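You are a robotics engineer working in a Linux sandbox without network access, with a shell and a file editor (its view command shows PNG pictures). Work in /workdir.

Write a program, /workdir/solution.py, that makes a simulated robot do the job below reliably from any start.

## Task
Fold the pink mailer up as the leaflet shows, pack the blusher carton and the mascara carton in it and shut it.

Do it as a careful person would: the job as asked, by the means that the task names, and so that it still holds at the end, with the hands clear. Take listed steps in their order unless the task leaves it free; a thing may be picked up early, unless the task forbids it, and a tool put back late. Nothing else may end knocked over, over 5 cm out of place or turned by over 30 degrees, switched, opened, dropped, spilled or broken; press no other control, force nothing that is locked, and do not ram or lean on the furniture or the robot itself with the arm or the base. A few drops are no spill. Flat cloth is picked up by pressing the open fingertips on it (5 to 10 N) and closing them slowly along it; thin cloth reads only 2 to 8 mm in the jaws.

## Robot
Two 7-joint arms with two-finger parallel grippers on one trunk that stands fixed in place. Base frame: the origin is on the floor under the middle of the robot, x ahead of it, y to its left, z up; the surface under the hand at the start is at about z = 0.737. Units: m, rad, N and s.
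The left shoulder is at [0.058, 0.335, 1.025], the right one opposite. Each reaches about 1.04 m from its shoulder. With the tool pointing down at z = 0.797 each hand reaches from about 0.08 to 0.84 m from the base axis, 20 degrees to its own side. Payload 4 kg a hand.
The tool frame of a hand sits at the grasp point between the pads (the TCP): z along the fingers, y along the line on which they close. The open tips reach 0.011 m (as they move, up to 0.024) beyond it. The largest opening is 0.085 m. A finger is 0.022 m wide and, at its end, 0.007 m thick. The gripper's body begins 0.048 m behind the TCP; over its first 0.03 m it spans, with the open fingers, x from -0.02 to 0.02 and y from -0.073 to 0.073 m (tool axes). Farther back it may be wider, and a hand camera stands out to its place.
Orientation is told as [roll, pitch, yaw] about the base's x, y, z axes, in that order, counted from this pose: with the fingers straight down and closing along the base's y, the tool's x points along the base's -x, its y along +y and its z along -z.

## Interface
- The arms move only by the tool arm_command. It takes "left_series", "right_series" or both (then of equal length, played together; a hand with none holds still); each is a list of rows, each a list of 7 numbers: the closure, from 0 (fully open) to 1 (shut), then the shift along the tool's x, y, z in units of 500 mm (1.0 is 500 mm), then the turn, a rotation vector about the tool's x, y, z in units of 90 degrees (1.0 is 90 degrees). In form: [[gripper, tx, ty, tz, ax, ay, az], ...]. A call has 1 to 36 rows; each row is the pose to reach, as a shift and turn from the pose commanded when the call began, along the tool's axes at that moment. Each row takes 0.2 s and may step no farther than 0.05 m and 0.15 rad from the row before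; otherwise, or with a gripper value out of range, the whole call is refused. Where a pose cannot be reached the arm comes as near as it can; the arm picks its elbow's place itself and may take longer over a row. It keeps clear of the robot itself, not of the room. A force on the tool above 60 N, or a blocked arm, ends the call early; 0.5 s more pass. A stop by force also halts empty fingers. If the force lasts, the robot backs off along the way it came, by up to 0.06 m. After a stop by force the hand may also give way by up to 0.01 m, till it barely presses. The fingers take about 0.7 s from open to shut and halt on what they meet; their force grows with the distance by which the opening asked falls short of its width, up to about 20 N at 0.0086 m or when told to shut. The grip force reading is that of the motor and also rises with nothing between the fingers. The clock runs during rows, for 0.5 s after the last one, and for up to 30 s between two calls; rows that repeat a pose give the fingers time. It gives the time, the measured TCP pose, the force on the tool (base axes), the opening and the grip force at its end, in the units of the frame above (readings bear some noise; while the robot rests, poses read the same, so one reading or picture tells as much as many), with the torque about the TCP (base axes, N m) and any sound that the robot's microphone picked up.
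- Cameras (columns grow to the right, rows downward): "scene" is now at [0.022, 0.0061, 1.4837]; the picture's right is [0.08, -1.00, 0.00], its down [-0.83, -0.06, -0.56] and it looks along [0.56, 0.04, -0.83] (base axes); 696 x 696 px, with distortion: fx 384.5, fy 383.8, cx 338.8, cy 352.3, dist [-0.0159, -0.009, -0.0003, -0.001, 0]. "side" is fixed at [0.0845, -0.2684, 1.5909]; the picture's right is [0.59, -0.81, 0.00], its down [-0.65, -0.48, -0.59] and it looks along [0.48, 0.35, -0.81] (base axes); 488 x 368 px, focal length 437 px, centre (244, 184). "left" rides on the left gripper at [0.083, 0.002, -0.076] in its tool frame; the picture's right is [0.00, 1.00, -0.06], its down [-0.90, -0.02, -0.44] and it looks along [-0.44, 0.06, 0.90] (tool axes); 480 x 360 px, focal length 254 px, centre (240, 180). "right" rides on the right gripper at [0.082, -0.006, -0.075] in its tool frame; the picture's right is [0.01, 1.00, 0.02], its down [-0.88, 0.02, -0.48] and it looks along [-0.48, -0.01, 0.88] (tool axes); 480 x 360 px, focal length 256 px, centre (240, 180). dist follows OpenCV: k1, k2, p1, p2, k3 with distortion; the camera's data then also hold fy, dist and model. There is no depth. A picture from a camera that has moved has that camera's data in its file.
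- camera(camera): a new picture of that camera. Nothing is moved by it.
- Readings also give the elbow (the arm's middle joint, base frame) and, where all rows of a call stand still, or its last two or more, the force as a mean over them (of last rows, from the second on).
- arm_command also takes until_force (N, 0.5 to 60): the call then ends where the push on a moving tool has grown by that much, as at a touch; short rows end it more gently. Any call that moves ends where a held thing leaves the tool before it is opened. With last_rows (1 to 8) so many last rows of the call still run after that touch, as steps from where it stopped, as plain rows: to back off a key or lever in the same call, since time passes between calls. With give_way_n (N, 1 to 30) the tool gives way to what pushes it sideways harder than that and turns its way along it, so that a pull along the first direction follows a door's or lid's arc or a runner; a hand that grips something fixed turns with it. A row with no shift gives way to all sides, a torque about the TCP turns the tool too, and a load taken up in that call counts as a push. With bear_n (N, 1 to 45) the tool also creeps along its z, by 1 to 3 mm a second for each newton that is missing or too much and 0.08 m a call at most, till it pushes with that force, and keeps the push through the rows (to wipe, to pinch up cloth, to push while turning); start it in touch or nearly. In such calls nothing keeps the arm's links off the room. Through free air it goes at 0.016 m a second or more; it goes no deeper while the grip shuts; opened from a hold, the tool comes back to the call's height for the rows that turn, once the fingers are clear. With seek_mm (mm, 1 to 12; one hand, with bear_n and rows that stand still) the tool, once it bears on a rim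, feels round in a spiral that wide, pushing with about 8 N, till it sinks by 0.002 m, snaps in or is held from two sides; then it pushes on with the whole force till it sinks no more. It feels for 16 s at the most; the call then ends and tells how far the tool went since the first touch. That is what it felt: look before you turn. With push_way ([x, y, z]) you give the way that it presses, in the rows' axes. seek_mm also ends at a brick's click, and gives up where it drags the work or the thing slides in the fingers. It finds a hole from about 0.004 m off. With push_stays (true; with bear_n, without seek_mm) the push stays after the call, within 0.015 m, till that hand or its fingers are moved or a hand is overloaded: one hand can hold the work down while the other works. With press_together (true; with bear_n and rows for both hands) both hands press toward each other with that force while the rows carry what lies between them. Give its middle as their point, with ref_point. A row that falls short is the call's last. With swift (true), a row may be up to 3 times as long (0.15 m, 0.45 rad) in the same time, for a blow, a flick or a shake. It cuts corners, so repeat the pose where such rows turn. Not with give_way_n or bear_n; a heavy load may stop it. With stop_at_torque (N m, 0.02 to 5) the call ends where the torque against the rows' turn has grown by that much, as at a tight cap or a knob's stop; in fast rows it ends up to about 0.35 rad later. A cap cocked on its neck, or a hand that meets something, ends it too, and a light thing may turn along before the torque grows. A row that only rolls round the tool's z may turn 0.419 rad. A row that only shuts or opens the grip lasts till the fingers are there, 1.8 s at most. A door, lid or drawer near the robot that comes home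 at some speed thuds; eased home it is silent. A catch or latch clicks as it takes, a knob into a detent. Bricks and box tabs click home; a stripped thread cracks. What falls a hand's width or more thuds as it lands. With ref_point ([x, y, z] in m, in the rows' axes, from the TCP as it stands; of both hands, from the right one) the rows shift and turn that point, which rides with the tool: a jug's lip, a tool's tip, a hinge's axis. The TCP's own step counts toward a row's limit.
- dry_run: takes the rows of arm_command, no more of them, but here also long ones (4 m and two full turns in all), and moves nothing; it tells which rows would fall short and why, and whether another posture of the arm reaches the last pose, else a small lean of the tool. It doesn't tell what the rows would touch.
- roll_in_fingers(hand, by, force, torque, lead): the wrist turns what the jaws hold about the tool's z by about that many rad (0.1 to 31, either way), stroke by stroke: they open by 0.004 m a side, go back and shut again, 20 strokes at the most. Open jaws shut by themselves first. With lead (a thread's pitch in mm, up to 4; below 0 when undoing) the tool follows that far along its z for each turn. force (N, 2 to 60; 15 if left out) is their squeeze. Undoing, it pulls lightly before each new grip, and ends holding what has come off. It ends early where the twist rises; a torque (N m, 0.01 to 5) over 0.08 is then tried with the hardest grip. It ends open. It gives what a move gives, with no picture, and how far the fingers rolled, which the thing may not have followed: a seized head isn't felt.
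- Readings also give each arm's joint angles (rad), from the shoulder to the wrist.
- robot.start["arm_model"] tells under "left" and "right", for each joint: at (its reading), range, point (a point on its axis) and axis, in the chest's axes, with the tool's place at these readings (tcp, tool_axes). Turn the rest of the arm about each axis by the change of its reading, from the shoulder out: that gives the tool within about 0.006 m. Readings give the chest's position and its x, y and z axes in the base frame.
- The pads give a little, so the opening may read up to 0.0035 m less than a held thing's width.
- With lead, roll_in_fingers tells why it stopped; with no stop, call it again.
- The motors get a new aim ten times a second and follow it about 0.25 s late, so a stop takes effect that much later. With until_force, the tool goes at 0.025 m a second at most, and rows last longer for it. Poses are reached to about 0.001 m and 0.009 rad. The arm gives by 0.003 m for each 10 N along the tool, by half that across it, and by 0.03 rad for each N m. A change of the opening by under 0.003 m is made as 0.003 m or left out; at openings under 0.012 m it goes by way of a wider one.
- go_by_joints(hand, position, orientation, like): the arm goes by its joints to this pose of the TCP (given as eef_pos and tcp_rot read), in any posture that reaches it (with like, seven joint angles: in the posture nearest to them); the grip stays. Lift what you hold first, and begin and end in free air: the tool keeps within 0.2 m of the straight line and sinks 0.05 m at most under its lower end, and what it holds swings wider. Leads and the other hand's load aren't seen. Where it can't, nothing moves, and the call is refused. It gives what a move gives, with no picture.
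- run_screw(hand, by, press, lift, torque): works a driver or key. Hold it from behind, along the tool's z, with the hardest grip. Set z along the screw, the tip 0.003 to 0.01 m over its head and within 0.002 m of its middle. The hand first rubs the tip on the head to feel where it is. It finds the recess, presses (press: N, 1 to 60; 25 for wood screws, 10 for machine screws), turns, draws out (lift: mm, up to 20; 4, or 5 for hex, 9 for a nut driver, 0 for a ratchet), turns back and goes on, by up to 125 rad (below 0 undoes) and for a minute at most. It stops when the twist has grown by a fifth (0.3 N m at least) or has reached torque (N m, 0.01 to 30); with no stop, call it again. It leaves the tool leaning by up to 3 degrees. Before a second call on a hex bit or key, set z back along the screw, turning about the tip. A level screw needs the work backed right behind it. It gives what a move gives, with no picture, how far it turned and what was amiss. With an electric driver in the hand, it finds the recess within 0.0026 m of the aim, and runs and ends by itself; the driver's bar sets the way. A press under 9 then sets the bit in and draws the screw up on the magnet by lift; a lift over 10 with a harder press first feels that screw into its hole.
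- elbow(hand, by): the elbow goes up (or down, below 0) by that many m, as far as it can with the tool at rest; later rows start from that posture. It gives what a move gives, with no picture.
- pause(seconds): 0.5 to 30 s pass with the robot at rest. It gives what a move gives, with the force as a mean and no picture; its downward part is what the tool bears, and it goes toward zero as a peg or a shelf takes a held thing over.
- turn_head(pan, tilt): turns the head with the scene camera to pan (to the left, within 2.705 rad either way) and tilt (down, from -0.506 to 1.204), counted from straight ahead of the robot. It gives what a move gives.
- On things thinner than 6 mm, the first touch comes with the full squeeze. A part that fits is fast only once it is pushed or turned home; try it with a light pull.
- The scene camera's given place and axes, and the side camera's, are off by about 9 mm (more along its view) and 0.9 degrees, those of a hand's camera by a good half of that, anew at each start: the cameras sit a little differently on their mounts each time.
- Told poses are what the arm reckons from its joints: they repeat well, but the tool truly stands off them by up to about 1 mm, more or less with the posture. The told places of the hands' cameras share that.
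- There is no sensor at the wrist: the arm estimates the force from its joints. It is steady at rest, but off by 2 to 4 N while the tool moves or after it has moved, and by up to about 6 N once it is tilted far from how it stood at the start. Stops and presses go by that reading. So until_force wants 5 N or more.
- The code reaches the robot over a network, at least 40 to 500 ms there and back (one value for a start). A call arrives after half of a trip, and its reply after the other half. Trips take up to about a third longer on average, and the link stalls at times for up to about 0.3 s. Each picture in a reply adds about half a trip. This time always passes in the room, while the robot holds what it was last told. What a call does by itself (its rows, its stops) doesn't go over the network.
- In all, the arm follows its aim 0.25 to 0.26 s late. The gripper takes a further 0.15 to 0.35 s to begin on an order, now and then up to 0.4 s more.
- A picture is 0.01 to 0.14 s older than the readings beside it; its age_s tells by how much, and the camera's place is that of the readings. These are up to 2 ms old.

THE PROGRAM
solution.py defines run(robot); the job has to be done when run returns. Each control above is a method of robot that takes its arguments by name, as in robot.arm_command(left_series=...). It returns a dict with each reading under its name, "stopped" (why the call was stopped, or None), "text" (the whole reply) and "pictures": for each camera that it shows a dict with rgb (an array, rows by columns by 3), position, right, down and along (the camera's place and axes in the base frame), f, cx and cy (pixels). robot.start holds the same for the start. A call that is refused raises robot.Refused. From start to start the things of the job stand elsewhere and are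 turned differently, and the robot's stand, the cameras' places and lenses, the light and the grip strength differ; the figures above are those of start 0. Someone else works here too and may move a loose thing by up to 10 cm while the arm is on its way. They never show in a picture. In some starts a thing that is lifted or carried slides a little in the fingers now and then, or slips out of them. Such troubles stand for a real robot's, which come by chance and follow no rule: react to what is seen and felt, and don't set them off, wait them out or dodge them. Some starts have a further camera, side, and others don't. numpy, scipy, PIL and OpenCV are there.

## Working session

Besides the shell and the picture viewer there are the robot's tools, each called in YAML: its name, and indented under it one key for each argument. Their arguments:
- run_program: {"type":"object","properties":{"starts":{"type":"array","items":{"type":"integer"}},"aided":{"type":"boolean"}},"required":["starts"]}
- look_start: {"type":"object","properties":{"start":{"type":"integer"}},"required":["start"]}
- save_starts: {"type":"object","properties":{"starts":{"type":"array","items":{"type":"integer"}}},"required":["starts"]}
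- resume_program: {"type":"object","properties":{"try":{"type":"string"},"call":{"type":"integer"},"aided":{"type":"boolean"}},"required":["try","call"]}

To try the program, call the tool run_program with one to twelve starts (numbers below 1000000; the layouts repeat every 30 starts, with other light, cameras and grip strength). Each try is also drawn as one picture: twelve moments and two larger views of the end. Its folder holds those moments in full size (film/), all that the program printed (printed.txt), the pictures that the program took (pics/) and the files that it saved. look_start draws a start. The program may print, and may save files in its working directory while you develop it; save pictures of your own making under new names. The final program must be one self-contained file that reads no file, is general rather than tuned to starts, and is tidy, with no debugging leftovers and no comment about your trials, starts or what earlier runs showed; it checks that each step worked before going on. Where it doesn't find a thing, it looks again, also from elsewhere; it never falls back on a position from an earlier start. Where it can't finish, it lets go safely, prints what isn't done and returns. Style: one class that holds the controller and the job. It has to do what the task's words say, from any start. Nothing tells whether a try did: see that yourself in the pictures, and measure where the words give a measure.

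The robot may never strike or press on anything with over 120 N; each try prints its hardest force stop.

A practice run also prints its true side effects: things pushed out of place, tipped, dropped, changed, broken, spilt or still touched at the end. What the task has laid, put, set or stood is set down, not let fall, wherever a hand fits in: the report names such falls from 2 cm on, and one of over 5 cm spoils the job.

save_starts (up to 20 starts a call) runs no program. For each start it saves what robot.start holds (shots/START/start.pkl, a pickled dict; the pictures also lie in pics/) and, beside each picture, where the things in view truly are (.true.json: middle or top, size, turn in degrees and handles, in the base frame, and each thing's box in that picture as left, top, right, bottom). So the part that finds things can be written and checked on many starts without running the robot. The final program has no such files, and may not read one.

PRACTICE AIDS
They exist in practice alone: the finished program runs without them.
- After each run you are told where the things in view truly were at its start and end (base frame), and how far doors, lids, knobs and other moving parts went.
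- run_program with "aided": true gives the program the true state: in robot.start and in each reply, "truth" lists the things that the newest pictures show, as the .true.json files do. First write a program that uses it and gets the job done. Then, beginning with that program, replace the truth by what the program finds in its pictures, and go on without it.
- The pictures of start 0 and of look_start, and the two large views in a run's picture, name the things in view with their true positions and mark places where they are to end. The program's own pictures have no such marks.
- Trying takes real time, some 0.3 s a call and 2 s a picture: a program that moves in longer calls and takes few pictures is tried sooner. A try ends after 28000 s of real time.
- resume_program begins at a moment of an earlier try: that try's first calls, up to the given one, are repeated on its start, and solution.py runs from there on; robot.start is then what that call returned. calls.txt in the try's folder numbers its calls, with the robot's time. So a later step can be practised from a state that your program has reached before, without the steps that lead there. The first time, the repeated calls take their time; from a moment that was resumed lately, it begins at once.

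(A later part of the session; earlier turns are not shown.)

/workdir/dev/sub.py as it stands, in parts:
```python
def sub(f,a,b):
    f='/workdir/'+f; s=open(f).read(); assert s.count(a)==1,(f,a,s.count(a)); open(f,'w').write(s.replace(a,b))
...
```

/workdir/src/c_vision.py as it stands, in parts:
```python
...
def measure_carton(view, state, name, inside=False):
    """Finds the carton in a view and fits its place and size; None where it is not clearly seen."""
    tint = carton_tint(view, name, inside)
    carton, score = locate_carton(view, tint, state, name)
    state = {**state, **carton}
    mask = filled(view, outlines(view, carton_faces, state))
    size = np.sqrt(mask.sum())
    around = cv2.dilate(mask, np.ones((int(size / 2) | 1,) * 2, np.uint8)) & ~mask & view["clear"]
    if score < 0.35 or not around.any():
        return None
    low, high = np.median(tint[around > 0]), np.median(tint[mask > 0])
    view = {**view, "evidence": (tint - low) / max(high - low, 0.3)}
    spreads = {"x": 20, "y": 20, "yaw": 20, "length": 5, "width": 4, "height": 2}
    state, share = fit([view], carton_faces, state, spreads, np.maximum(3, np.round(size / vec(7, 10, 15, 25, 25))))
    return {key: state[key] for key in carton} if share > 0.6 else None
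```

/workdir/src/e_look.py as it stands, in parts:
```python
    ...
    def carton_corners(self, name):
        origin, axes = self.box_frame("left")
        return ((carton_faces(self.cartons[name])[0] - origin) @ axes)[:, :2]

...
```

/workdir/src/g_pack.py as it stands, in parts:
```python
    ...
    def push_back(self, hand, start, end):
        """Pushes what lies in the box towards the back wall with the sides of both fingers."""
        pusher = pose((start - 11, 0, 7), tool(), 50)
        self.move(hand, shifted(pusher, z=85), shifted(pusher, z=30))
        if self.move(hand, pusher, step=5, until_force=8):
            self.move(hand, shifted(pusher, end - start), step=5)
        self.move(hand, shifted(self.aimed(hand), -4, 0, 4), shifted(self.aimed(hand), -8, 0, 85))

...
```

```bash
cd /workdir && cat src/g_pack.py src/h_top.py src/z_run.py; cat dev/aided.py
```

```text
    # ---------------------------------------------------------------- packing

    def over_carton(self, hand, name, height, gap):
        """The pose over a carton in which the jaws close across the mascara or along the blusher."""
        carton = self.cartons[name]
        origin, axes = self.box_frame(hand)
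        along = axes.T @ yawed(carton["yaw"])[:, 0]
        spin = np.degrees(np.arctan2(along[1], along[0])) + (0 if name == "mascara" else 90)
        return pose(axes.T @ (vec(carton["x"], carton["y"], carton["z"] + height) - origin),
                    tool(spin=(spin + 14) % 180 - 14), gap)

    def pick_carton(self, hand, name):
        if not self.is_inside(name):
            self.move(hand, self.over_carton(hand, name, 130, OPEN), self.over_carton(hand, name, 70, OPEN))
            if not self.see_carton(name, [hand]) or \
                    np.linalg.norm(self.over_carton(hand, name, 70, OPEN)[0] - self.aimed(hand)[0]) > 25:
                raise RuntimeError(f"the {name} is no longer where it was seen")
        span = self.cartons[name]["width" if name == "mascara" else "length"]
        wide = min(OPEN, span + (12 if self.is_inside(name) else 30))
        self.move(hand, *[self.over_carton(hand, name, 70, wide)] * 2)
        if not self.move(hand, self.over_carton(hand, name, GRIP_HEIGHT + tip_reach(span) - tip_reach(wide), wide),
                         step=5, until_force=8):
            raise RuntimeError(f"the fingers met something on their way down to the {name}")
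        for gap in np.arange(span + 3, span - 10, -3.05):
            if self.set_gap(hand, gap) > gap + 2:
                return
        raise RuntimeError(f"the fingers missed the {name}")

    def carry(self, hand, *path):
        if not self.move(hand, *path, step=22, carrying=True):
            raise RuntimeError("the carton slipped out of the fingers")

    def set_down(self, hand, goal):
        """Lowers the held carton and lets go of it, unless it comes to rest on something too high."""
        self.move(hand, goal, step=5, until_force=8, carrying=True)
        if self.reached(hand)[0][2] > goal[0][2] + 9:
            return False
        self.set_gap(hand, min(OPEN, self.measured(hand)[2] + 8))
        self.move(hand, shifted(self.aimed(hand), z=25), step=8)
        self.move(hand, shifted(self.aimed(hand), z=60))
        return True

    def place_carton(self, hand, name, u):
        """Sets the held carton down in the mailer, or back on the table if it does not go in."""
        goal = pose((u, 0, GRIP_HEIGHT + 3), tool(spin=90 if name == "mascara" else 0), self.aimed(hand)[2])
        beside = shifted(goal, -30 - u, 195, 12)
        way_in = [beside, shifted(beside, z=66), shifted(goal, -30 - u, 0, 78), shifted(goal, z=72)]
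        if self.is_inside(name):
            self.carry(hand, shifted(self.aimed(hand), z=22), shifted(goal, z=22))
        else:
            self.carry(hand, shifted(self.aimed(hand), z=15), *way_in)
        if not self.set_down(hand, goal):
            self.carry(hand, *way_in[::-1])
            self.set_down(hand, shifted(beside, 30, 0, -15))
            raise RuntimeError(f"the {name} did not go down into the mailer")

    def push_back(self, hand, start, end):
        """Pushes what lies in the box towards the back wall with the sides of both fingers."""
        pusher = pose((start - 11, 0, 7), tool(), 50)
        self.move(hand, shifted(pusher, z=85), shifted(pusher, z=30))
        if self.move(hand, pusher, step=5, until_force=8):
            self.move(hand, shifted(pusher, end - start), step=5)
        self.move(hand, shifted(self.aimed(hand), -4, 0, 4), shifted(self.aimed(hand), -8, 0, 85))

    def pack(self, name):
        """The mascara goes along the back wall and the blusher before it, clear of the flap's way."""
        hand = self.find_carton(name)
        u, limit = (0, -20) if name == "mascara" else (-11, -43)
        if not self.lies_behind(name, limit):
            self.pick_carton(hand, name)
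            self.confirm_box()
            self.place_carton(hand, name, u)
            self.look_into_box(hand, name)
        if name == "mascara" and self.lies_behind(name, limit):
            limit = 15
            self.push_back(hand, self.carton_corners(name)[:, 0].min() - 5, 22)
            self.look_into_box(hand, name)
        if not self.lies_behind(name, limit):
            raise RuntimeError(f"the {name} does not lie in its place")

    # ---------------------------------------------------------------- the job

    def persist(self, action, folds=None, is_done=None):
        """Repeats an action till it runs through or, where it folds, till a look shows that it worked."""
        for self.tries in range(TRIES):
            trouble = None
            try:
                self.straighten()
                action()
            except (RuntimeError, self.robot.Refused) as error:
                trouble = error
            if self.workplace is not None:
                self.withdraw()
                self.look(folds)
            if is_done() if folds else trouble is None:
                return
            trouble = trouble or "the fold did not take"
            print(f"Setback: {trouble}.")
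        raise RuntimeError(trouble)

    def make_back_wall(self):
        self.persist(lambda: self.fold_back_wall(self.near_hand()),
                     {"back": 87, "lid": -28, "left back ear": -26, "right back ear": -26},
                     lambda: self.box["back"] > 70)

    def make_front_wall(self):
        self.workplace[0] = max(self.workplace[0] + 30, 410)
        self.persist(lambda: self.fold_front_wall(OTHER[self.near_hand()]),
                     {"front": 86, "left front ear": -20, "right front ear": -20},
                     lambda: self.box["front"] > 65)

    def make_ears(self, hand):
        ears = {hand + " front ear": -1, hand + " back ear": 1}

        def action():
            self.hold_base(OTHER[hand])
            for ear, end in ears.items():
                if self.box[ear] < 72:
                    self.fold_ear(hand, end)

        self.persist(action, dict.fromkeys(ears, 85), lambda: min(self.box[ear] for ear in ears) >= 72)

    def make_side_wall(self, hand):
        clicks = self.clicks
        folds = {hand + " outer": 90, hand + " top": 92, hand + " inner": 87}

        def action():
            if self.locked:
                self.hold_side_wall(OTHER[hand])
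            else:
                self.hold_base(OTHER[hand])
            if self.box[hand + " outer"] < 35:
                for end in () if self.locked else (1, -1):
                    self.square_wall(hand, end)
                self.raise_side_wall(hand)
            self.roll_inner_wall(hand)

        def is_locked():
            return self.clicks > clicks or self.tries > 0 and all(self.box[hinge] > 80 for hinge in folds)

        self.persist(action, folds, is_locked)
        self.locked.append(hand)
        self.box.update({**folds, "front": 89, "back": 89, hand + " front ear": 89, hand + " back ear": 89})

    def make_wing(self, hand):
        if self.box["lid"] < -21:
            self.persist(lambda: self.raise_lid(hand), {"lid": -13}, lambda: self.box["lid"] > -24)
        self.persist(lambda: self.fold_wing(hand), {hand + " wing": 92}, lambda: self.box[hand + " wing"] > 84)

    def make_flap(self):
        self.persist(lambda: self.fold_flap(self.near_hand()), {"lid": -33, "flap": 48}, lambda: self.box["flap"] > 30)

    def shut(self):
        self.persist(lambda: self.tuck_lid(self.near_hand()), {"lid": 91, "flap": 88},
                     lambda: self.box["lid"] > (80 if self.tries else 85))

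    def let_go(self):
        try:
            self.withdraw()
        except (RuntimeError, self.robot.Refused) as error:
            print(f"The hands could not be drawn clear: {error}.")

    def steps(self):
        return [("find the mailer", partial(self.persist, self.survey)),
                ("fold up the back wall", self.make_back_wall),
                ("fold up the front wall", self.make_front_wall),
                *[(f"fold in the {hand} ears", partial(self.make_ears, hand)) for hand in HANDS],
                *[(f"lock the {hand} side wall", partial(self.make_side_wall, hand)) for hand in HANDS],
                *[(f"fold the {hand} wing", partial(self.make_wing, hand)) for hand in HANDS],
                ("fold the flap", self.make_flap),
                *[(f"pack the {name}", partial(self.persist, partial(self.pack, name))) for name in CARTONS],
                ("shut the lid", self.shut)]

    def run(self):
        steps = self.steps()
        for index, (_, step) in enumerate(steps):
            try:
                step()
            except (RuntimeError, self.robot.Refused) as error:
                self.let_go()
                print(f"Stopped: {error}. Not done: {', '.join(task for task, _ in steps[index:])}.")
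                return
        print("The mailer is folded, packed and shut.")


def run(robot):
    MailerPacker(robot).run()


import pickle, traceback, builtins
NAMES={'front':'front wall','back':'back wall','lid':'lid','flap':'tuck flap'}
for s_ in HANDS: NAMES.update({f'{s_} front ear':f'{s_} front ear',f'{s_} back ear':f'{s_} back ear',f'{s_} wing':f'{s_} lid wing',f'{s_} outer':f'{s_} outer wall',f'{s_} top':f'{s_} wall top',f'{s_} inner':f'{s_} inner wall'})
def short(k): return {'front':'F','back':'B','lid':'LID','flap':'T'}.get(k) or k[0]+''.join(w[0].upper() for w in k.split()[1:])
def log(*a):
    with open('log.txt','a') as f: builtins.print(*a,file=f)
np.set_printoptions(precision=0,suppress=True,linewidth=200)
def ints(a): return '['+' '.join(f'{x:.0f}' for x in a)+']'
class Logged(MailerPacker):
    def __init__(s,robot):
        s.n=0; s.hist=[]; s.truth={}; s.shown={}; s.tag=''
        if 'left_eef_pos' not in robot.start: robot.start=robot.pause(seconds=0.5)
        super().__init__(robot); s.take(robot.start,'start',{})
    def take(s,r,control,a):
        for t in r.get('truth') or []: s.truth[t['name']]=dict(t,n=s.n)
        s.hist.append(dict({k:v for k,v in r.items() if k!='pictures'},n=s.n,control=control,tag=s.tag,camera=a.get('camera'),box=dict(s.box)))
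    def call(s,control,**a):
        r=super().call(control,**a); s.n+=1; s.take(r,control,a)
        if control!='camera':
            extra=[l[:110] for l in r['text'].split('\n') if l and not l.startswith(('t:','left_','right_','chest','head','left joints','right joints','stops so far'))]
            if extra and control=='arm_command': log('   !',s.n,extra)
            with open('trace.txt','a') as f: builtins.print(f'#{s.n} t{r["t"]:.0f} {s.tag}',*[s.handtext(h) for h in HANDS],s.status('trace'),file=f)
        return r
    def handtext(s,h):
        p,R,g=s.reached(h); return f"{h[0].upper()}{ints(p)} g{g:.1f}/{s.readings[h+'_gripper_force']:.0f} f{ints(s.box_frame(h)[1].T@s.readings[h+'_force'])}"
    def true_box(s):
        m=s.truth['pink mailer']; b={'x':m['centre'][0]*1000,'y':m['centre'][1]*1000,'yaw':(m['yaw']+90+90)%180-90}
        b.update({k:s.truth['pink mailer '+v]['now'] for k,v in NAMES.items() if 'pink mailer '+v in s.truth}); return b
    def status(s,key='log'):
        if 'pink mailer' not in s.truth: return ''
        b=s.true_box(); shown=s.shown.setdefault(key,{})
        new={k:b[k] for k in NAMES if k in b and abs(b[k]-shown.get(k,0))>2.5}; shown.update(new); m=s.truth['pink mailer']
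        return ' '.join(f'{short(k)}={a:.0f}' for k,a in new.items())+f" |off {ints([b[k]-s.box[k] for k in ('x','y','yaw')])}"+(f" tilt{m['tilt']}" if m['tilt'] else '')
    def carton_text(s):
        b=s.true_box(); out=''
        for k in ('mascara','blusher'):
            t=s.truth.get(k+' carton')
            if t: out+=f" {k}{ints(yawed(-b['yaw'])@(vec(*t['centre'])*1000-(b['x'],b['y'],s.box['z'])))}y{t['yaw']-b['yaw']:.0f}t{t['tilt']}"
        return out
    def note(s,tag,hands=HANDS): log(f'#{s.n} t{s.readings["t"]:.0f} {tag}',*[s.handtext(h) for h in hands],s.status())
    def save(s): pickle.dump(s.hist,open('hist.pkl','wb'))
    def look(s,folds=None):
        b0=dict(s.box); super().look(folds)
        if 'pink mailer' in s.truth:
            b=s.true_box(); log(f'#{s.n} t{s.readings["t"]:.0f} {s.tag}',s.status(),'moved',ints([s.box[k]-b0[k] for k in PLACE]),f'q{FITS[-1][1]:.2f}',*[f'{short(k)}~{s.box[k]:.0f}' for k in NAMES if k in b and abs(s.box[k]-b[k])>4.5],'cf',*CONF)
        else: log(f'#{s.n} t{s.readings["t"]:.0f} {s.tag}',ints([s.box[k] for k in PLACE]),*[f'{short(k)}~{s.box[k]:.0f}' for k in folds or []],f'q{FITS[-1][1]:.2f}','cf',*CONF)
        CONF.clear()
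    def confirm_box(s):
        try: super().confirm_box()
        finally: CONF.append(f'{FITS[-1][1]:.2f}/{np.linalg.norm([FITS[-1][0][k]-s.box[k] for k in PLACE]):.0f}')
    def choose_workplace(s):
        super().choose_workplace(); m=s.truth.get('pink mailer')
        log('survey',ints([s.box[k] for k in ('x','y','z','yaw')]),'->',ints(s.workplace),s.status(),f"dz{m['foot_top_z'][0]*1000-s.box['z']:.1f}" if m else '','q',*[f'{q:.2f}' for _,q in FITS[-7:]],ints(map(s.load,HANDS)))
    def see_carton(s,name,*a,**k):
        r=super().see_carton(name,*a,**k); camera=s.hist[-1]['camera']; c=s.cartons[name]; t=s.truth.get(name+' carton')
        if not r: log('  no',name,camera,s.carton_text() if t else '')
        else: log(' ',name,camera,ints(s.carton_corners(name).mean(0)),f"y{(c['yaw']-s.box['yaw'])%180:.0f}",*(['err',ints([c['x']-t['centre'][0]*1000,c['y']-t['centre'][1]*1000,(c['yaw']-t['yaw']+90)%180-90,c['length']-t['size'][0]*1000,c['width']-t['size'][1]*1000]),f"tilt{t['tilt']}"*bool(t['tilt'])] if t else []))
        return r
    def steps(s):
        def wrap(task,step):
            def go():
                s.tag=' '.join(task.split()[-2:]).replace('the ',''); step()
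                s.marks[task]=(s.n,copy.deepcopy({k:getattr(s,k) for k in ('box','mounts','cartons','locked','workplace','aim')}))
            return task,go
        L=[wrap(*x) for x in super().steps()]
        if RESUME: s.__dict__.update(pickle.loads(RESUME)); exec(globals().get('PRE',''))
        return L[FROM:TO]
import copy
FITS=[]; CONF=[]; _fit=fit
def fit(*a,**k):
    r=_fit(*a,**k); FITS.append(r); return r
def print(*a): builtins.print(*a); log('>>',*a)
def run(robot):
    c=Logged(robot); c.marks={}
    try: c.run()
    except Exception: log('CRASH',c.tag,traceback.format_exc()[-600:])
    finally:
        c.save(); pickle.dump(c.marks,open('marks.pkl','wb'))
        if c.truth: log(c.carton_text(),'clicks',c.clicks)
```

```bash
cd /workdir && python - <<'E'
import sys; sys.path.insert(0,'dev')
from sub import *
sub('src/c_vision.py','if score < 0.35 or','if score < 0.45 or')
sub('src/c_vision.py','if share > 0.6 else None','if share > (0.4 if inside else 0.65) else None')
sub('src/g_pack.py','self.push_back(hand, self.carton_corners(name)[:, 0].min() - 5, 22)','self.push_back(hand, max(self.carton_corners(name)[:, 0].min() - 12, -26), 22)')
sub('src/g_pack.py','(0, -20) if name','(0, -18) if name')
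E
echo 'FROM=None;TO=None;RESUME=None' > dev/cfg.py; sh mk.sh dev/aided.py dev/cfg.py; python dev/smoke.py 2 | tail -5; python dev/t_carton.py shots runs/037* runs/036_start2 runs/036_start8 | tail -50
```

```text
1279 solution.py
#310 t573 lid LID=91 T=88 |off [-0 0 -0] moved [0 0 -0] q1.00 cf 0.99/1
>> The mailer is folded, packed and shut.
 mascara[33 0 12]y90t0 blusher[-11 0 12]y90t0 clicks 2
The mailer is folded, packed and shut.
robot time 573
0 s1.12 q0.98 [-24 -6 0 -4 -2] s1.14 q0.98 [-18 12 1 -4 -4]
1 s0.96 q0.98 [-14 38 1 1 -0] s1.07 q0.97 [-6 16 1 -0 -1]
2 s0.96 q0.97 [-9 7 -2 -1 -3] s0.99 q0.97 [-13 17 -0 -3 -6]
3 s0.72 q0.98 [-11 2 -0 -2 -1] s1.21 q0.97 [-5 0 0 -2 -2]
4 s1.05 q0.97 [-16 -15 -0 -3 -2] s1.09 q0.97 [-4 -13 0 -4 -4]
5 s0.87 q0.98 [21 11 -0 -1 -1] s1.13 q0.98 [20 7 -1 0 -2]
6 s1.00 q0.98 [-10 -3 -1 -4 -2] s0.92 q0.98 [-13 6 -1 -5 -4]
7 s0.87 q0.98 [10 15 0 -1 -2] s1.09 q0.97 [12 16 1 -4 -4]
8 s1.01 q0.98 [17 8 -0 -0 -1] s1.31 q0.97 [16 -9 0 -3 -3]
9 s0.84 q0.98 [-2 9 0 -2 -3] s1.14 q0.97 [4 8 0 -2 -3]
10 s0.95 q0.97 [24 -0 -0 -1 -1] s1.11 q0.97 [22 -10 -1 -0 -3]
11 s0.84 q0.97 [4 -5 0 -0 -3] s1.09 q0.97 [7 -23 1 1 1]
12 s0.92 q0.98 [-16 -5 -0 -2 -2] s1.31 q0.97 [-18 -8 0 -1 -3]
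13 s1.10 q0.98 [9 18 -1 -1 -2] s1.03 q0.97 [3 8 -0 -2 -4]
14 s0.97 q0.98 [3 17 -0 -0 -2] s1.14 q0.89 [0 13 -0 1 1]
15 s1.00 q0.96 [9 9 -1 -0 -1] s0.96 q0.97 [4 10 0 -5 -4]
16 s0.89 q0.98 [1 -6 1 -2 -2] s1.07 q0.97 [3 -3 -1 2 3]
17 s0.81 q0.97 [16 16 2 -0 -1] s0.81 q0.97 [22 6 1 -3 -3]
18 s0.95 q0.98 [7 -5 1 -2 -2] s1.14 q0.97 [16 -6 0 -5 -2]
19 s0.77 q0.81 [21 -21 -1 -0 -1] s1.11 q0.97 [26 -15 -1 1 -2]
runs/037_start13
  | 87 | scene | out | s1.13 q0.98 [0 -0 -0 -3 -2] | s1.06 q0.97 [3 -0 0 -3 -4]
  | 89 | left | out | s1.12 q0.98 [0 3 -0 -3 -1] | s0.23 q0.00 None
  | 95 | scene | out | s0.43 q0.00 None | s1.05 q0.97 [3 -1 0 -3 -4]
  | 102 | left | in | s0.77 q0.99 [3 1 -1 1 -7] | s0.16 q0.00 None
  | 102 | scene | out | s0.31 q0.00 None | s1.06 q0.97 [3 -1 0 -3 -4]
  | 110 | right | in | s0.80 q0.98 [3 0 -0 1 -6] | s0.12 q0.00 None
  | 110 | scene | out | s0.40 q0.00 None | s1.07 q0.97 [3 -1 0 -3 -4]
  | 122 | right | in | s0.81 q0.98 [3 0 -0 1 -6] | s0.12 q0.00 None
  | 122 | scene | out | s0.40 q0.00 None | s1.08 q0.97 [3 -1 0 -3 -4]
  | 134 | right | in | s0.79 q0.98 [3 -0 -0 1 -6] | s0.11 q0.00 None
  | 134 | scene | out | s0.40 q0.00 None | s1.08 q0.97 [3 -1 0 -3 -4]
runs/036_start2
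  | 295 | left | in | s0.64 q0.77 [2 3 0 -3 -7] | s0.14 q0.00 None
  | 301 | scene | out | s0.61 q0.35 None | s0.97 q0.97 [5 0 0 -2 -5]
  | 304 | left | in | s0.66 q0.81 [2 2 -3 -5 -6] | s0.15 q0.00 None
  | 310 | scene | out | s0.61 q0.35 None | s0.97 q0.97 [5 0 0 -2 -5]
  | 313 | left | in | s0.65 q0.83 [2 1 -1 -5 -6] | s0.15 q0.00 None
runs/036_start8
  | 257 | left | in | s0.63 q0.56 [3 0 0 -3 -1] | s0.15 q0.00 None
  | 263 | scene | out | s0.32 q0.00 None | s1.36 q0.97 [0 -1 0 -4 -3]
  | 266 | right | in | s0.76 q0.70 [0 -1 0 -4 -6] | s0.12 q0.00 None
  | 268 | right | in | s0.00 q0.00 None | s0.00 q0.00 None
  | 274 | scene | out | s0.34 q0.00 None | s1.36 q0.97 [0 -1 0 -4 -4]
  | 277 | right | in | s0.75 q0.73 [0 -1 0 -3 -6] | s0.11 q0.00 None
  | 279 | right | in | s0.00 q0.00 None | s0.00 q0.00 None
  | 285 | scene | out | s0.32 q0.00 None | s1.37 q0.97 [0 -1 0 -4 -3]
  | 288 | right | in | s0.79 q0.59 [2 -0 -1 -4 -2] | s0.09 q0.00 None
  | 290 | right | in | s0.00 q0.00 None | s0.00 q0.00 None
```

run_program:
  starts: [8,13,2,0,5,17]
  aided: true

```text
start 8: the program ran to its end; ended at 652 s after 336 calls; force stops 0; side effects: none; picture: runs/038_start8/film.png
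truly, at the start (base frame, m): pink mailer middle [0.331, -0.046, 0.737], turned -87.0 degrees; blusher carton middle [0.517, -0.373, 0.744], turned -76.0 degrees; pink mailer inside top [0.335, -0.046, 0.739], turned -87.0 degrees; mascara carton middle [0.483, 0.328, 0.745], turned 33.0 degrees; pink mailer right lid wing middle [0.5, -0.138, 0.737], turned to 0.0 degrees (shut 90.0, open 0.0); pink mailer right back ear middle [0.418, -0.15, 0.737], turned to 0.0 degrees (shut 90.0, open 0.0); pink mailer right inner wall middle [0.34, -0.235, 0.737], turned to -0.0 degrees (shut 90.0, open 0.0); pink mailer right wall top middle [0.339, -0.201, 0.737], turned to -0.0 degrees (shut 90.0, open 0.0); pink mailer right outer wall middle [0.337, -0.166, 0.737], turned to -0.0 degrees (shut 90.0, open 0.0); pink mailer left back ear middle [0.407, 0.065, 0.737], turned to 0.0 degrees (shut 90.0, open 0.0); pink mailer left lid wing middle [0.49, 0.062, 0.737], turned to 0.0 degrees (shut 90.0, open 0.0); pink mailer lid middle [0.495, -0.038, 0.737], turned to -0.0 degrees (shut 90.0, open 0.0); pink mailer back wall middle [0.414, -0.042, 0.737], turned to -0.0 degrees (shut 90.0, open 0.0); pink mailer left wall top middle [0.324, 0.108, 0.737], turned to -0.0 degrees (shut 90.0, open 0.0); pink mailer left inner wall middle [0.322, 0.142, 0.737], turned to -0.0 degrees (shut 90.0, open 0.0); pink mailer left outer wall middle [0.325, 0.074, 0.737], turned to -0.0 degrees (shut 90.0, open 0.0)
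truly, at the end (base frame, m): pink mailer middle [0.416, -0.027, 0.737], turned -93.0 degrees; blusher carton middle [0.404, -0.025, 0.747], turned 86.0 degrees; pink mailer inside top [0.42, -0.028, 0.739], turned -93.0 degrees; mascara carton middle [0.446, -0.031, 0.748], turned 87.0 degrees; pink mailer left wall top middle [0.421, 0.058, 0.8], turned to 93.0 degrees (shut 90.0, open 0.0); pink mailer right wall top middle [0.411, -0.112, 0.8], turned to 93.7 degrees (shut 90.0, open 0.0); pink mailer left outer wall middle [0.421, 0.061, 0.769], turned to 89.6 degrees (shut 90.0, open 0.0); pink mailer right outer wall middle [0.41, -0.116, 0.769], turned to 89.6 degrees (shut 90.0, open 0.0); pink mailer left lid wing middle [0.422, 0.049, 0.775], turned to 91.0 degrees (shut 90.0, open 0.0); pink mailer right lid wing middle [0.413, -0.104, 0.775], turned to 91.4 degrees (shut 90.0, open 0.0); pink mailer left inner wall middle [0.42, 0.054, 0.769], turned to 86.4 degrees (shut 90.0, open 0.0); pink mailer right inner wall middle [0.411, -0.109, 0.769], turned to 85.6 degrees (shut 90.0, open 0.0); pink mailer left back ear middle [0.449, 0.056, 0.767], turned to 89.5 degrees (shut 90.0, open 0.0); pink mailer right back ear middle [0.439, -0.114, 0.767], turned to 89.5 degrees (shut 90.0, open 0.0); pink mailer left front ear middle [0.391, 0.059, 0.767], turned to 89.4 degrees (shut 90.0, open 0.0); pink mailer right front ear middle [0.381, -0.111, 0.767], turned to 89.4 degrees (shut 90.0, open 0.0)
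truly, parts that move: pink mailer right lid wing turns from 90 (shut) to 0 (open) degrees: 0 at the start, -3.5 to 158.9 on the way, 91.4 at the end; pink mailer right back ear turns from 90 (shut) to 0 (open) degrees: 0 at the start, -56.9 to 150.2 on the way, 89.5 at the end; pink mailer right inner wall turns from 90 (shut) to 0 (open) degrees: -0 at the start, -0 to 110.8 on the way, 85.6 at the end; pink mailer right wall top turns from 90 (shut) to 0 (open) degrees: -0 at the start, -0 to 98.7 on the way, 93.7 at the end; pink mailer right outer wall turns from 90 (shut) to 0 (open) degrees: -0 at the start, -0 to 90.4 on the way, 89.6 at the end; pink mailer left back ear turns from 90 (shut) to 0 (open) degrees: 0 at the start, -56.9 to 147.9 on the way, 89.5 at the end; pink mailer left lid wing turns from 90 (shut) to 0 (open) degrees: 0 at the start, 0 to 157.4 on the way, 91 at the end; pink mailer lid turns from 90 (shut) to 0 (open) degrees: -0 at the start, -64.5 to 91.5 on the way, 91.5 at the end
Setback: the fold did not take.
Setback: the blusher does not lie in its place.
The mailer is folded, packed and shut.

start 13: the program ran to its end; ended at 685 s after 332 calls; force stops 0; side effects: none; picture: runs/038_start13/film.png
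truly, at the start (base frame, m): pink mailer middle [0.393, -0.061, 0.741], turned -108.0 degrees; blusher carton middle [0.636, -0.257, 0.748], turned -94.0 degrees; pink mailer inside top [0.397, -0.062, 0.742], turned -108.0 degrees; mascara carton middle [0.591, 0.303, 0.748], turned 84.0 degrees; pink mailer right lid wing middle [0.518, -0.206, 0.741], turned to 0.0 degrees (shut 90.0, open 0.0); pink mailer left inner wall middle [0.451, 0.119, 0.741], turned to -0.0 degrees (shut 90.0, open 0.0); pink mailer left wall top middle [0.441, 0.087, 0.741], turned to -0.0 degrees (shut 90.0, open 0.0); pink mailer right back ear middle [0.437, -0.188, 0.741], turned to 0.0 degrees (shut 90.0, open 0.0); pink mailer left outer wall middle [0.43, 0.054, 0.741], turned to -0.0 degrees (shut 90.0, open 0.0); pink mailer left back ear middle [0.504, 0.017, 0.741], turned to 0.0 degrees (shut 90.0, open 0.0); pink mailer tuck flap middle [0.623, -0.135, 0.741], turned to -0.0 degrees (shut 90.0, open 0.0); pink mailer lid middle [0.549, -0.111, 0.741], turned to -0.0 degrees (shut 90.0, open 0.0); pink mailer right inner wall middle [0.335, -0.24, 0.741], turned to -0.0 degrees (shut 90.0, open 0.0); pink mailer left lid wing middle [0.58, -0.016, 0.741], turned to 0.0 degrees (shut 90.0, open 0.0); pink mailer right wall top middle [0.345, -0.208, 0.741], turned to -0.0 degrees (shut 90.0, open 0.0); pink mailer left front ear middle [0.348, 0.067, 0.741], turned to -0.0 degrees (shut 90.0, open 0.0)
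truly, at the end (base frame, m): pink mailer middle [0.43, -0.041, 0.741], turned -91.0 degrees; blusher carton middle [0.42, -0.043, 0.751], turned -91.0 degrees; pink mailer inside top [0.434, -0.042, 0.742], turned -91.0 degrees; mascara carton middle [0.465, -0.045, 0.751], turned 89.0 degrees; pink mailer right wall top middle [0.428, -0.127, 0.804], turned to 92.9 degrees (shut 90.0, open 0.0); pink mailer left wall top middle [0.432, 0.044, 0.804], turned to 94.1 degrees (shut 90.0, open 0.0); pink mailer right outer wall middle [0.428, -0.13, 0.773], turned to 89.6 degrees (shut 90.0, open 0.0); pink mailer right lid wing middle [0.43, -0.118, 0.779], turned to 91.1 degrees (shut 90.0, open 0.0); pink mailer right inner wall middle [0.428, -0.123, 0.773], turned to 86.4 degrees (shut 90.0, open 0.0); pink mailer right back ear middle [0.457, -0.127, 0.771], turned to 89.5 degrees (shut 90.0, open 0.0); pink mailer right front ear middle [0.399, -0.126, 0.771], turned to 89.4 degrees (shut 90.0, open 0.0); pink mailer left outer wall middle [0.432, 0.047, 0.773], turned to 89.6 degrees (shut 90.0, open 0.0); pink mailer left lid wing middle [0.433, 0.034, 0.779], turned to 93.6 degrees (shut 90.0, open 0.0); pink mailer left inner wall middle [0.432, 0.04, 0.773], turned to 85.2 degrees (shut 90.0, open 0.0); pink mailer left back ear middle [0.46, 0.043, 0.771], turned to 89.5 degrees (shut 90.0, open 0.0); pink mailer left front ear middle [0.402, 0.044, 0.771], turned to 89.4 degrees (shut 90.0, open 0.0)
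truly, parts that move: pink mailer right lid wing turns from 90 (shut) to 0 (open) degrees: 0 at the start, -1.2 to 156.4 on the way, 91.1 at the end; pink mailer left inner wall turns from 90 (shut) to 0 (open) degrees: -0 at the start, -0.2 to 108.6 on the way, 85.2 at the end; pink mailer left wall top turns from 90 (shut) to 0 (open) degrees: -0 at the start, -0.1 to 97.8 on the way, 94.1 at the end; pink mailer right back ear turns from 90 (shut) to 0 (open) degrees: 0 at the start, -47.4 to 148.9 on the way, 89.5 at the end; pink mailer left outer wall turns from 90 (shut) to 0 (open) degrees: -0 at the start, -0 to 90.5 on the way, 89.6 at the end; pink mailer left back ear turns from 90 (shut) to 0 (open) degrees: 0 at the start, -47.4 to 151.8 on the way, 89.5 at the end; pink mailer tuck flap turns from 90 (shut) to 0 (open) degrees: -0 at the start, -0 to 112.7 on the way, 88.1 at the end; pink mailer lid turns from 90 (shut) to 0 (open) degrees: -0 at the start, -61.6 to 91.5 on the way, 91.5 at the end
Setback: a hand found nothing to press on.
The mailer is folded, packed and shut.

start 2: the program ran to its end; ended at 644 s after 294 calls; force stops 0; side effects: none; picture: runs/038_start2/film.png
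truly, at the start (base frame, m): pink mailer middle [0.543, 0.098, 0.737], turned -121.0 degrees; blusher carton middle [0.704, -0.27, 0.744], turned -108.0 degrees; pink mailer inside top [0.546, 0.096, 0.738], turned -121.0 degrees; mascara carton middle [0.751, 0.316, 0.744], turned 76.0 degrees; pink mailer left front ear middle [0.528, 0.232, 0.737], turned to -0.0 degrees (shut 90.0, open 0.0); pink mailer front wall middle [0.472, 0.14, 0.737], turned to 0.0 degrees (shut 90.0, open 0.0); soap dispenser middle [0.559, -0.408, 0.818], turned 14.0 degrees; pink mailer left outer wall middle [0.604, 0.201, 0.737], turned to -0.0 degrees (shut 90.0, open 0.0); pink mailer left wall top middle [0.622, 0.231, 0.737], turned to -0.0 degrees (shut 90.0, open 0.0); pink mailer left inner wall middle [0.639, 0.26, 0.737], turned to -0.0 degrees (shut 90.0, open 0.0); pink mailer right front ear middle [0.418, 0.047, 0.737], turned to -0.0 degrees (shut 90.0, open 0.0); pink mailer left back ear middle [0.668, 0.149, 0.737], turned to 0.0 degrees (shut 90.0, open 0.0); pink mailer back wall middle [0.614, 0.055, 0.737], turned to -0.0 degrees (shut 90.0, open 0.0); pink mailer right outer wall middle [0.481, -0.005, 0.737], turned to -0.0 degrees (shut 90.0, open 0.0)
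truly, at the end (base frame, m): pink mailer middle [0.55, 0.044, 0.737], turned -95.0 degrees; blusher carton middle [0.704, -0.27, 0.744], turned -108.0 degrees; pink mailer inside top [0.554, 0.044, 0.738], turned -95.0 degrees; mascara carton middle [0.751, 0.316, 0.744], turned 76.0 degrees; pink mailer right lid wing middle [0.626, -0.063, 0.841], turned to 0.0 degrees (shut 90.0, open 0.0); pink mailer left lid wing middle [0.643, 0.137, 0.841], turned to 0.1 degrees (shut 90.0, open 0.0); pink mailer left wall top middle [0.563, 0.192, 0.744], turned to 124.3 degrees (shut 90.0, open 0.0); pink mailer right inner wall middle [0.534, -0.144, 0.737], turned to 0.2 degrees (shut 90.0, open 0.0); pink mailer right back ear middle [0.574, -0.046, 0.768], turned to 84.2 degrees (shut 90.0, open 0.0); pink mailer right wall top middle [0.537, -0.11, 0.737], turned to 0.4 degrees (shut 90.0, open 0.0); pink mailer right front ear middle [0.511, -0.039, 0.768], turned to 86.4 degrees (shut 90.0, open 0.0); pink mailer left back ear middle [0.588, 0.124, 0.768], turned to 94.6 degrees (shut 90.0, open 0.0); pink mailer left front ear middle [0.526, 0.129, 0.768], turned to 94.6 degrees (shut 90.0, open 0.0); pink mailer left inner wall middle [0.56, 0.16, 0.747], turned to 50.9 degrees (shut 90.0, open 0.0); pink mailer left outer wall middle [0.56, 0.163, 0.739], turned to 4.5 degrees (shut 90.0, open 0.0); pink mailer right outer wall middle [0.54, -0.076, 0.737], turned to -0.0 degrees (shut 90.0, open 0.0)
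truly, parts that move: pink mailer left front ear turns from 90 (shut) to 0 (open) degrees: -0 at the start, -27.9 to 146.6 on the way, 94.6 at the end; pink mailer front wall turns from 90 (shut) to 0 (open) degrees: 0 at the start, 0 to 147.1 on the way, 85.7 at the end; pink mailer left outer wall turns from 90 (shut) to 0 (open) degrees: -0 at the start, -0.1 to 16.2 on the way, 4.5 at the end; pink mailer left wall top turns from 90 (shut) to 0 (open) degrees: -0 at the start, -0 to 157.1 on the way, 124.3 at the end; pink mailer left inner wall turns from 90 (shut) to 0 (open) degrees: -0 at the start, -0 to 69 on the way, 50.9 at the end; pink mailer right front ear turns from 90 (shut) to 0 (open) degrees: -0 at the start, -27.9 to 151.5 on the way, 86.4 at the end; pink mailer left back ear turns from 90 (shut) to 0 (open) degrees: 0 at the start, -54.4 to 151.1 on the way, 94.6 at the end; pink mailer back wall turns from 90 (shut) to 0 (open) degrees: -0 at the start, -0 to 153.7 on the way, 85.4 at the end
Setback: the lid did not come up between the fingers.
Setback: a hand found nothing to press on.
Setback: a hand found nothing to press on.
Setback: a hand found nothing to press on.
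Setback: a hand found nothing to press on.
Stopped: a hand found nothing to press on. Not done: lock the left side wall, lock the right side wall, fold the left wing, fold the right wing, fold the flap, pack the mascara, pack the blusher, shut the lid.

start 0: the program ran to its end; ended at 700 s after 304 calls; force stops 0; side effects: none; picture: runs/038_start0/film.png
truly, at the start (base frame, m): pink mailer middle [0.434, -0.045, 0.738], turned -75.0 degrees; blusher carton middle [0.553, -0.295, 0.746], turned -145.0 degrees; pink mailer inside top [0.437, -0.044, 0.74], turned -75.0 degrees; mascara carton middle [0.562, 0.304, 0.746], turned -109.0 degrees; pink mailer left back ear middle [0.485, 0.079, 0.738], turned to 0.0 degrees (shut 90.0, open 0.0); pink mailer left lid wing middle [0.567, 0.093, 0.738], turned to 0.0 degrees (shut 90.0, open 0.0); pink mailer left inner wall middle [0.386, 0.137, 0.738], turned to -0.0 degrees (shut 90.0, open 0.0); pink mailer left wall top middle [0.394, 0.104, 0.738], turned to -0.0 degrees (shut 90.0, open 0.0); pink mailer right inner wall middle [0.481, -0.228, 0.738], turned to -0.0 degrees (shut 90.0, open 0.0); pink mailer right wall top middle [0.473, -0.195, 0.738], turned to -0.0 degrees (shut 90.0, open 0.0); pink mailer right outer wall middle [0.464, -0.162, 0.738], turned to -0.0 degrees (shut 90.0, open 0.0); pink mailer left outer wall middle [0.403, 0.071, 0.738], turned to -0.0 degrees (shut 90.0, open 0.0); pink mailer right back ear middle [0.54, -0.129, 0.738], turned to 0.0 degrees (shut 90.0, open 0.0); pink mailer right front ear middle [0.382, -0.17, 0.738], turned to -0.0 degrees (shut 90.0, open 0.0); pink mailer right lid wing middle [0.618, -0.101, 0.738], turned to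 0.0 degrees (shut 90.0, open 0.0); ribbed beaker middle [0.644, 0.463, 0.812], turned -70.0 degrees
truly, at the end (base frame, m): pink mailer middle [0.469, -0.04, 0.738], turned -90.0 degrees; blusher carton middle [0.454, -0.04, 0.749], turned -91.0 degrees; pink mailer inside top [0.473, -0.04, 0.74], turned -90.0 degrees; mascara carton middle [0.502, -0.043, 0.749], turned -91.0 degrees; pink mailer right wall top middle [0.468, -0.125, 0.801], turned to 93.7 degrees (shut 90.0, open 0.0); pink mailer left wall top middle [0.47, 0.045, 0.801], turned to 93.9 degrees (shut 90.0, open 0.0); pink mailer right outer wall middle [0.468, -0.128, 0.77], turned to 89.6 degrees (shut 90.0, open 0.0); pink mailer right lid wing middle [0.47, -0.116, 0.776], turned to 92.6 degrees (shut 90.0, open 0.0); pink mailer right inner wall middle [0.469, -0.121, 0.77], turned to 85.6 degrees (shut 90.0, open 0.0); pink mailer right front ear middle [0.439, -0.125, 0.769], turned to 89.4 degrees (shut 90.0, open 0.0); pink mailer left outer wall middle [0.47, 0.049, 0.77], turned to 89.6 degrees (shut 90.0, open 0.0); pink mailer right back ear middle [0.497, -0.125, 0.768], turned to 89.5 degrees (shut 90.0, open 0.0); pink mailer left lid wing middle [0.471, 0.036, 0.776], turned to 93.9 degrees (shut 90.0, open 0.0); pink mailer left inner wall middle [0.47, 0.041, 0.77], turned to 85.5 degrees (shut 90.0, open 0.0); pink mailer left back ear middle [0.498, 0.045, 0.768], turned to 89.5 degrees (shut 90.0, open 0.0); pink mailer left front ear middle [0.441, 0.045, 0.769], turned to 89.4 degrees (shut 90.0, open 0.0)
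truly, parts that move: pink mailer left back ear turns from 90 (shut) to 0 (open) degrees: 0 at the start, -47.6 to 152.9 on the way, 89.5 at the end; pink mailer left lid wing turns from 90 (shut) to 0 (open) degrees: 0 at the start, 0 to 161.3 on the way, 93.9 at the end; pink mailer left inner wall turns from 90 (shut) to 0 (open) degrees: -0 at the start, -0 to 106.9 on the way, 85.5 at the end; pink mailer left wall top turns from 90 (shut) to 0 (open) degrees: -0 at the start, -0 to 98.1 on the way, 93.9 at the end; pink mailer right inner wall turns from 90 (shut) to 0 (open) degrees: -0 at the start, -0 to 108.4 on the way, 85.6 at the end; pink mailer right wall top turns from 90 (shut) to 0 (open) degrees: -0 at the start, -0 to 98.4 on the way, 93.7 at the end; pink mailer right outer wall turns from 90 (shut) to 0 (open) degrees: -0 at the start, -0 to 90.4 on the way, 89.6 at the end; pink mailer left outer wall turns from 90 (shut) to 0 (open) degrees: -0 at the start, -0 to 90.5 on the way, 89.6 at the end
The mailer is folded, packed and shut.

start 5: the program ran to its end; ended at 647 s after 325 calls; force stops 0; side effects: none; picture: runs/038_start5/film.png
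truly, at the start (base frame, m): pink mailer middle [0.404, 0.111, 0.737], turned -102.0 degrees; blusher carton middle [0.53, -0.31, 0.744], turned -110.0 degrees; pink mailer inside top [0.408, 0.11, 0.738], turned -102.0 degrees; mascara carton middle [0.551, 0.268, 0.744], turned -149.0 degrees; pink mailer right lid wing middle [0.544, -0.021, 0.737], turned to 0.0 degrees (shut 90.0, open 0.0); pink mailer right back ear middle [0.461, -0.011, 0.737], turned to 0.0 degrees (shut 90.0, open 0.0); pink mailer left inner wall middle [0.443, 0.296, 0.737], turned to -0.0 degrees (shut 90.0, open 0.0); pink mailer right inner wall middle [0.364, -0.074, 0.737], turned to -0.0 degrees (shut 90.0, open 0.0); pink mailer left wall top middle [0.436, 0.262, 0.737], turned to -0.0 degrees (shut 90.0, open 0.0); pink mailer right wall top middle [0.371, -0.04, 0.737], turned to -0.0 degrees (shut 90.0, open 0.0); pink mailer left back ear middle [0.506, 0.199, 0.737], turned to 0.0 degrees (shut 90.0, open 0.0); pink mailer left outer wall middle [0.429, 0.228, 0.737], turned to -0.0 degrees (shut 90.0, open 0.0); pink mailer right outer wall middle [0.379, -0.006, 0.737], turned to -0.0 degrees (shut 90.0, open 0.0); pink mailer lid middle [0.565, 0.077, 0.737], turned to -0.0 degrees (shut 90.0, open 0.0); pink mailer left lid wing middle [0.585, 0.175, 0.737], turned to 0.0 degrees (shut 90.0, open 0.0); mailer leaflet middle [0.781, 0.011, 0.868], turned -105.0 degrees
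truly, at the end (base frame, m): pink mailer middle [0.441, 0.047, 0.737], turned -88.0 degrees; blusher carton middle [0.431, 0.048, 0.747], turned -88.0 degrees; pink mailer inside top [0.445, 0.047, 0.738], turned -88.0 degrees; mascara carton middle [0.47, 0.049, 0.747], turned -88.0 degrees; pink mailer left wall top middle [0.438, 0.132, 0.8], turned to 93.1 degrees (shut 90.0, open 0.0); pink mailer right wall top middle [0.444, -0.038, 0.8], turned to 94.2 degrees (shut 90.0, open 0.0); pink mailer left outer wall middle [0.438, 0.135, 0.769], turned to 89.6 degrees (shut 90.0, open 0.0); pink mailer left lid wing middle [0.44, 0.123, 0.774], turned to 92.9 degrees (shut 90.0, open 0.0); pink mailer left inner wall middle [0.438, 0.128, 0.769], turned to 86.2 degrees (shut 90.0, open 0.0); pink mailer left back ear middle [0.466, 0.133, 0.766], turned to 89.5 degrees (shut 90.0, open 0.0); pink mailer left front ear middle [0.409, 0.131, 0.767], turned to 89.4 degrees (shut 90.0, open 0.0); pink mailer right outer wall middle [0.444, -0.042, 0.769], turned to 89.6 degrees (shut 90.0, open 0.0); pink mailer right lid wing middle [0.445, -0.029, 0.774], turned to 93.1 degrees (shut 90.0, open 0.0); pink mailer right inner wall middle [0.444, -0.035, 0.769], turned to 85.2 degrees (shut 90.0, open 0.0); pink mailer right front ear middle [0.415, -0.039, 0.767], turned to 89.4 degrees (shut 90.0, open 0.0); pink mailer right back ear middle [0.472, -0.037, 0.766], turned to 89.5 degrees (shut 90.0, open 0.0)
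truly, parts that move: pink mailer right lid wing turns from 90 (shut) to 0 (open) degrees: 0 at the start, 0 to 162.8 on the way, 93.1 at the end; pink mailer right back ear turns from 90 (shut) to 0 (open) degrees: 0 at the start, -48 to 148.6 on the way, 89.5 at the end; pink mailer left inner wall turns from 90 (shut) to 0 (open) degrees: -0 at the start, -0 to 107.9 on the way, 86.2 at the end; pink mailer right inner wall turns from 90 (shut) to 0 (open) degrees: -0 at the start, -0 to 107.5 on the way, 85.2 at the end; pink mailer left wall top turns from 90 (shut) to 0 (open) degrees: -0 at the start, -0 to 98.5 on the way, 93.1 at the end; pink mailer right wall top turns from 90 (shut) to 0 (open) degrees: -0 at the start, -0 to 99.4 on the way, 94.2 at the end; pink mailer left back ear turns from 90 (shut) to 0 (open) degrees: 0 at the start, -48 to 148 on the way, 89.5 at the end; pink mailer left outer wall turns from 90 (shut) to 0 (open) degrees: -0 at the start, -0 to 90.4 on the way, 89.6 at the end
Setback: the carton slipped out of the fingers.
The mailer is folded, packed and shut.

start 17: the program ran to its end; ended at 637 s after 304 calls; force stops 0; side effects: none; picture: runs/038_start17/film.png
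truly, at the start (base frame, m): pink mailer middle [0.433, 0.064, 0.732], turned -87.0 degrees; blusher carton middle [0.57, -0.278, 0.738], turned -91.0 degrees; pink mailer inside top [0.437, 0.064, 0.733], turned -87.0 degrees; mascara carton middle [0.579, 0.262, 0.739], turned -28.0 degrees; pink mailer right inner wall middle [0.443, -0.124, 0.732], turned to -0.0 degrees (shut 90.0, open 0.0); pink mailer right back ear middle [0.52, -0.039, 0.732], turned to 0.0 degrees (shut 90.0, open 0.0); pink mailer right wall top middle [0.441, -0.091, 0.732], turned to -0.0 degrees (shut 90.0, open 0.0); pink mailer left back ear middle [0.509, 0.176, 0.732], turned to 0.0 degrees (shut 90.0, open 0.0); pink mailer right outer wall middle [0.44, -0.056, 0.732], turned to -0.0 degrees (shut 90.0, open 0.0); pink mailer right lid wing middle [0.603, -0.027, 0.732], turned to 0.0 degrees (shut 90.0, open 0.0); pink mailer left wall top middle [0.426, 0.219, 0.732], turned to -0.0 degrees (shut 90.0, open 0.0); pink mailer left outer wall middle [0.427, 0.184, 0.732], turned to -0.0 degrees (shut 90.0, open 0.0); pink mailer left inner wall middle [0.424, 0.253, 0.732], turned to -0.0 degrees (shut 90.0, open 0.0); pink mailer left lid wing middle [0.592, 0.172, 0.732], turned to 0.0 degrees (shut 90.0, open 0.0); pink mailer back wall middle [0.517, 0.068, 0.732], turned to -0.0 degrees (shut 90.0, open 0.0); pink mailer left front ear middle [0.346, 0.167, 0.732], turned to -0.0 degrees (shut 90.0, open 0.0)
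truly, at the end (base frame, m): pink mailer middle [0.469, 0.043, 0.732], turned -88.0 degrees; blusher carton middle [0.457, 0.043, 0.741], turned -88.0 degrees; pink mailer inside top [0.473, 0.043, 0.733], turned -88.0 degrees; mascara carton middle [0.502, 0.046, 0.742], turned -88.0 degrees; pink mailer left wall top middle [0.466, 0.128, 0.794], turned to 93.2 degrees (shut 90.0, open 0.0); pink mailer right wall top middle [0.472, -0.042, 0.794], turned to 94.0 degrees (shut 90.0, open 0.0); pink mailer left outer wall middle [0.465, 0.131, 0.763], turned to 89.6 degrees (shut 90.0, open 0.0); pink mailer left lid wing middle [0.467, 0.119, 0.769], turned to 92.4 degrees (shut 90.0, open 0.0); pink mailer left inner wall middle [0.466, 0.124, 0.764], turned to 86.2 degrees (shut 90.0, open 0.0); pink mailer left front ear middle [0.436, 0.127, 0.762], turned to 89.4 degrees (shut 90.0, open 0.0); pink mailer left back ear middle [0.494, 0.129, 0.761], turned to 89.5 degrees (shut 90.0, open 0.0); pink mailer right outer wall middle [0.473, -0.046, 0.763], turned to 89.6 degrees (shut 90.0, open 0.0); pink mailer right lid wing middle [0.474, -0.033, 0.769], turned to 92.2 degrees (shut 90.0, open 0.0); pink mailer right inner wall middle [0.472, -0.039, 0.763], turned to 85.4 degrees (shut 90.0, open 0.0); pink mailer right back ear middle [0.501, -0.041, 0.761], turned to 89.5 degrees (shut 90.0, open 0.0); pink mailer right front ear middle [0.443, -0.043, 0.762], turned to 89.4 degrees (shut 90.0, open 0.0)
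truly, parts that move: pink mailer right inner wall turns from 90 (shut) to 0 (open) degrees: -0 at the start, -0 to 111.4 on the way, 85.4 at the end; pink mailer right back ear turns from 90 (shut) to 0 (open) degrees: 0 at the start, -50.8 to 147.2 on the way, 89.5 at the end; pink mailer right wall top turns from 90 (shut) to 0 (open) degrees: -0 at the start, -0 to 98.8 on the way, 94 at the end; pink mailer left back ear turns from 90 (shut) to 0 (open) degrees: 0 at the start, -50.8 to 148.9 on the way, 89.5 at the end; pink mailer right outer wall turns from 90 (shut) to 0 (open) degrees: -0 at the start, -0 to 90.5 on the way, 89.6 at the end; pink mailer right lid wing turns from 90 (shut) to 0 (open) degrees: 0 at the start, 0 to 159 on the way, 92.2 at the end; pink mailer left wall top turns from 90 (shut) to 0 (open) degrees: -0 at the start, -0 to 97.8 on the way, 93.2 at the end; pink mailer left outer wall turns from 90 (shut) to 0 (open) degrees: -0 at the start, -0 to 90.4 on the way, 89.6 at the end
The mailer is folded, packed and shut.
```

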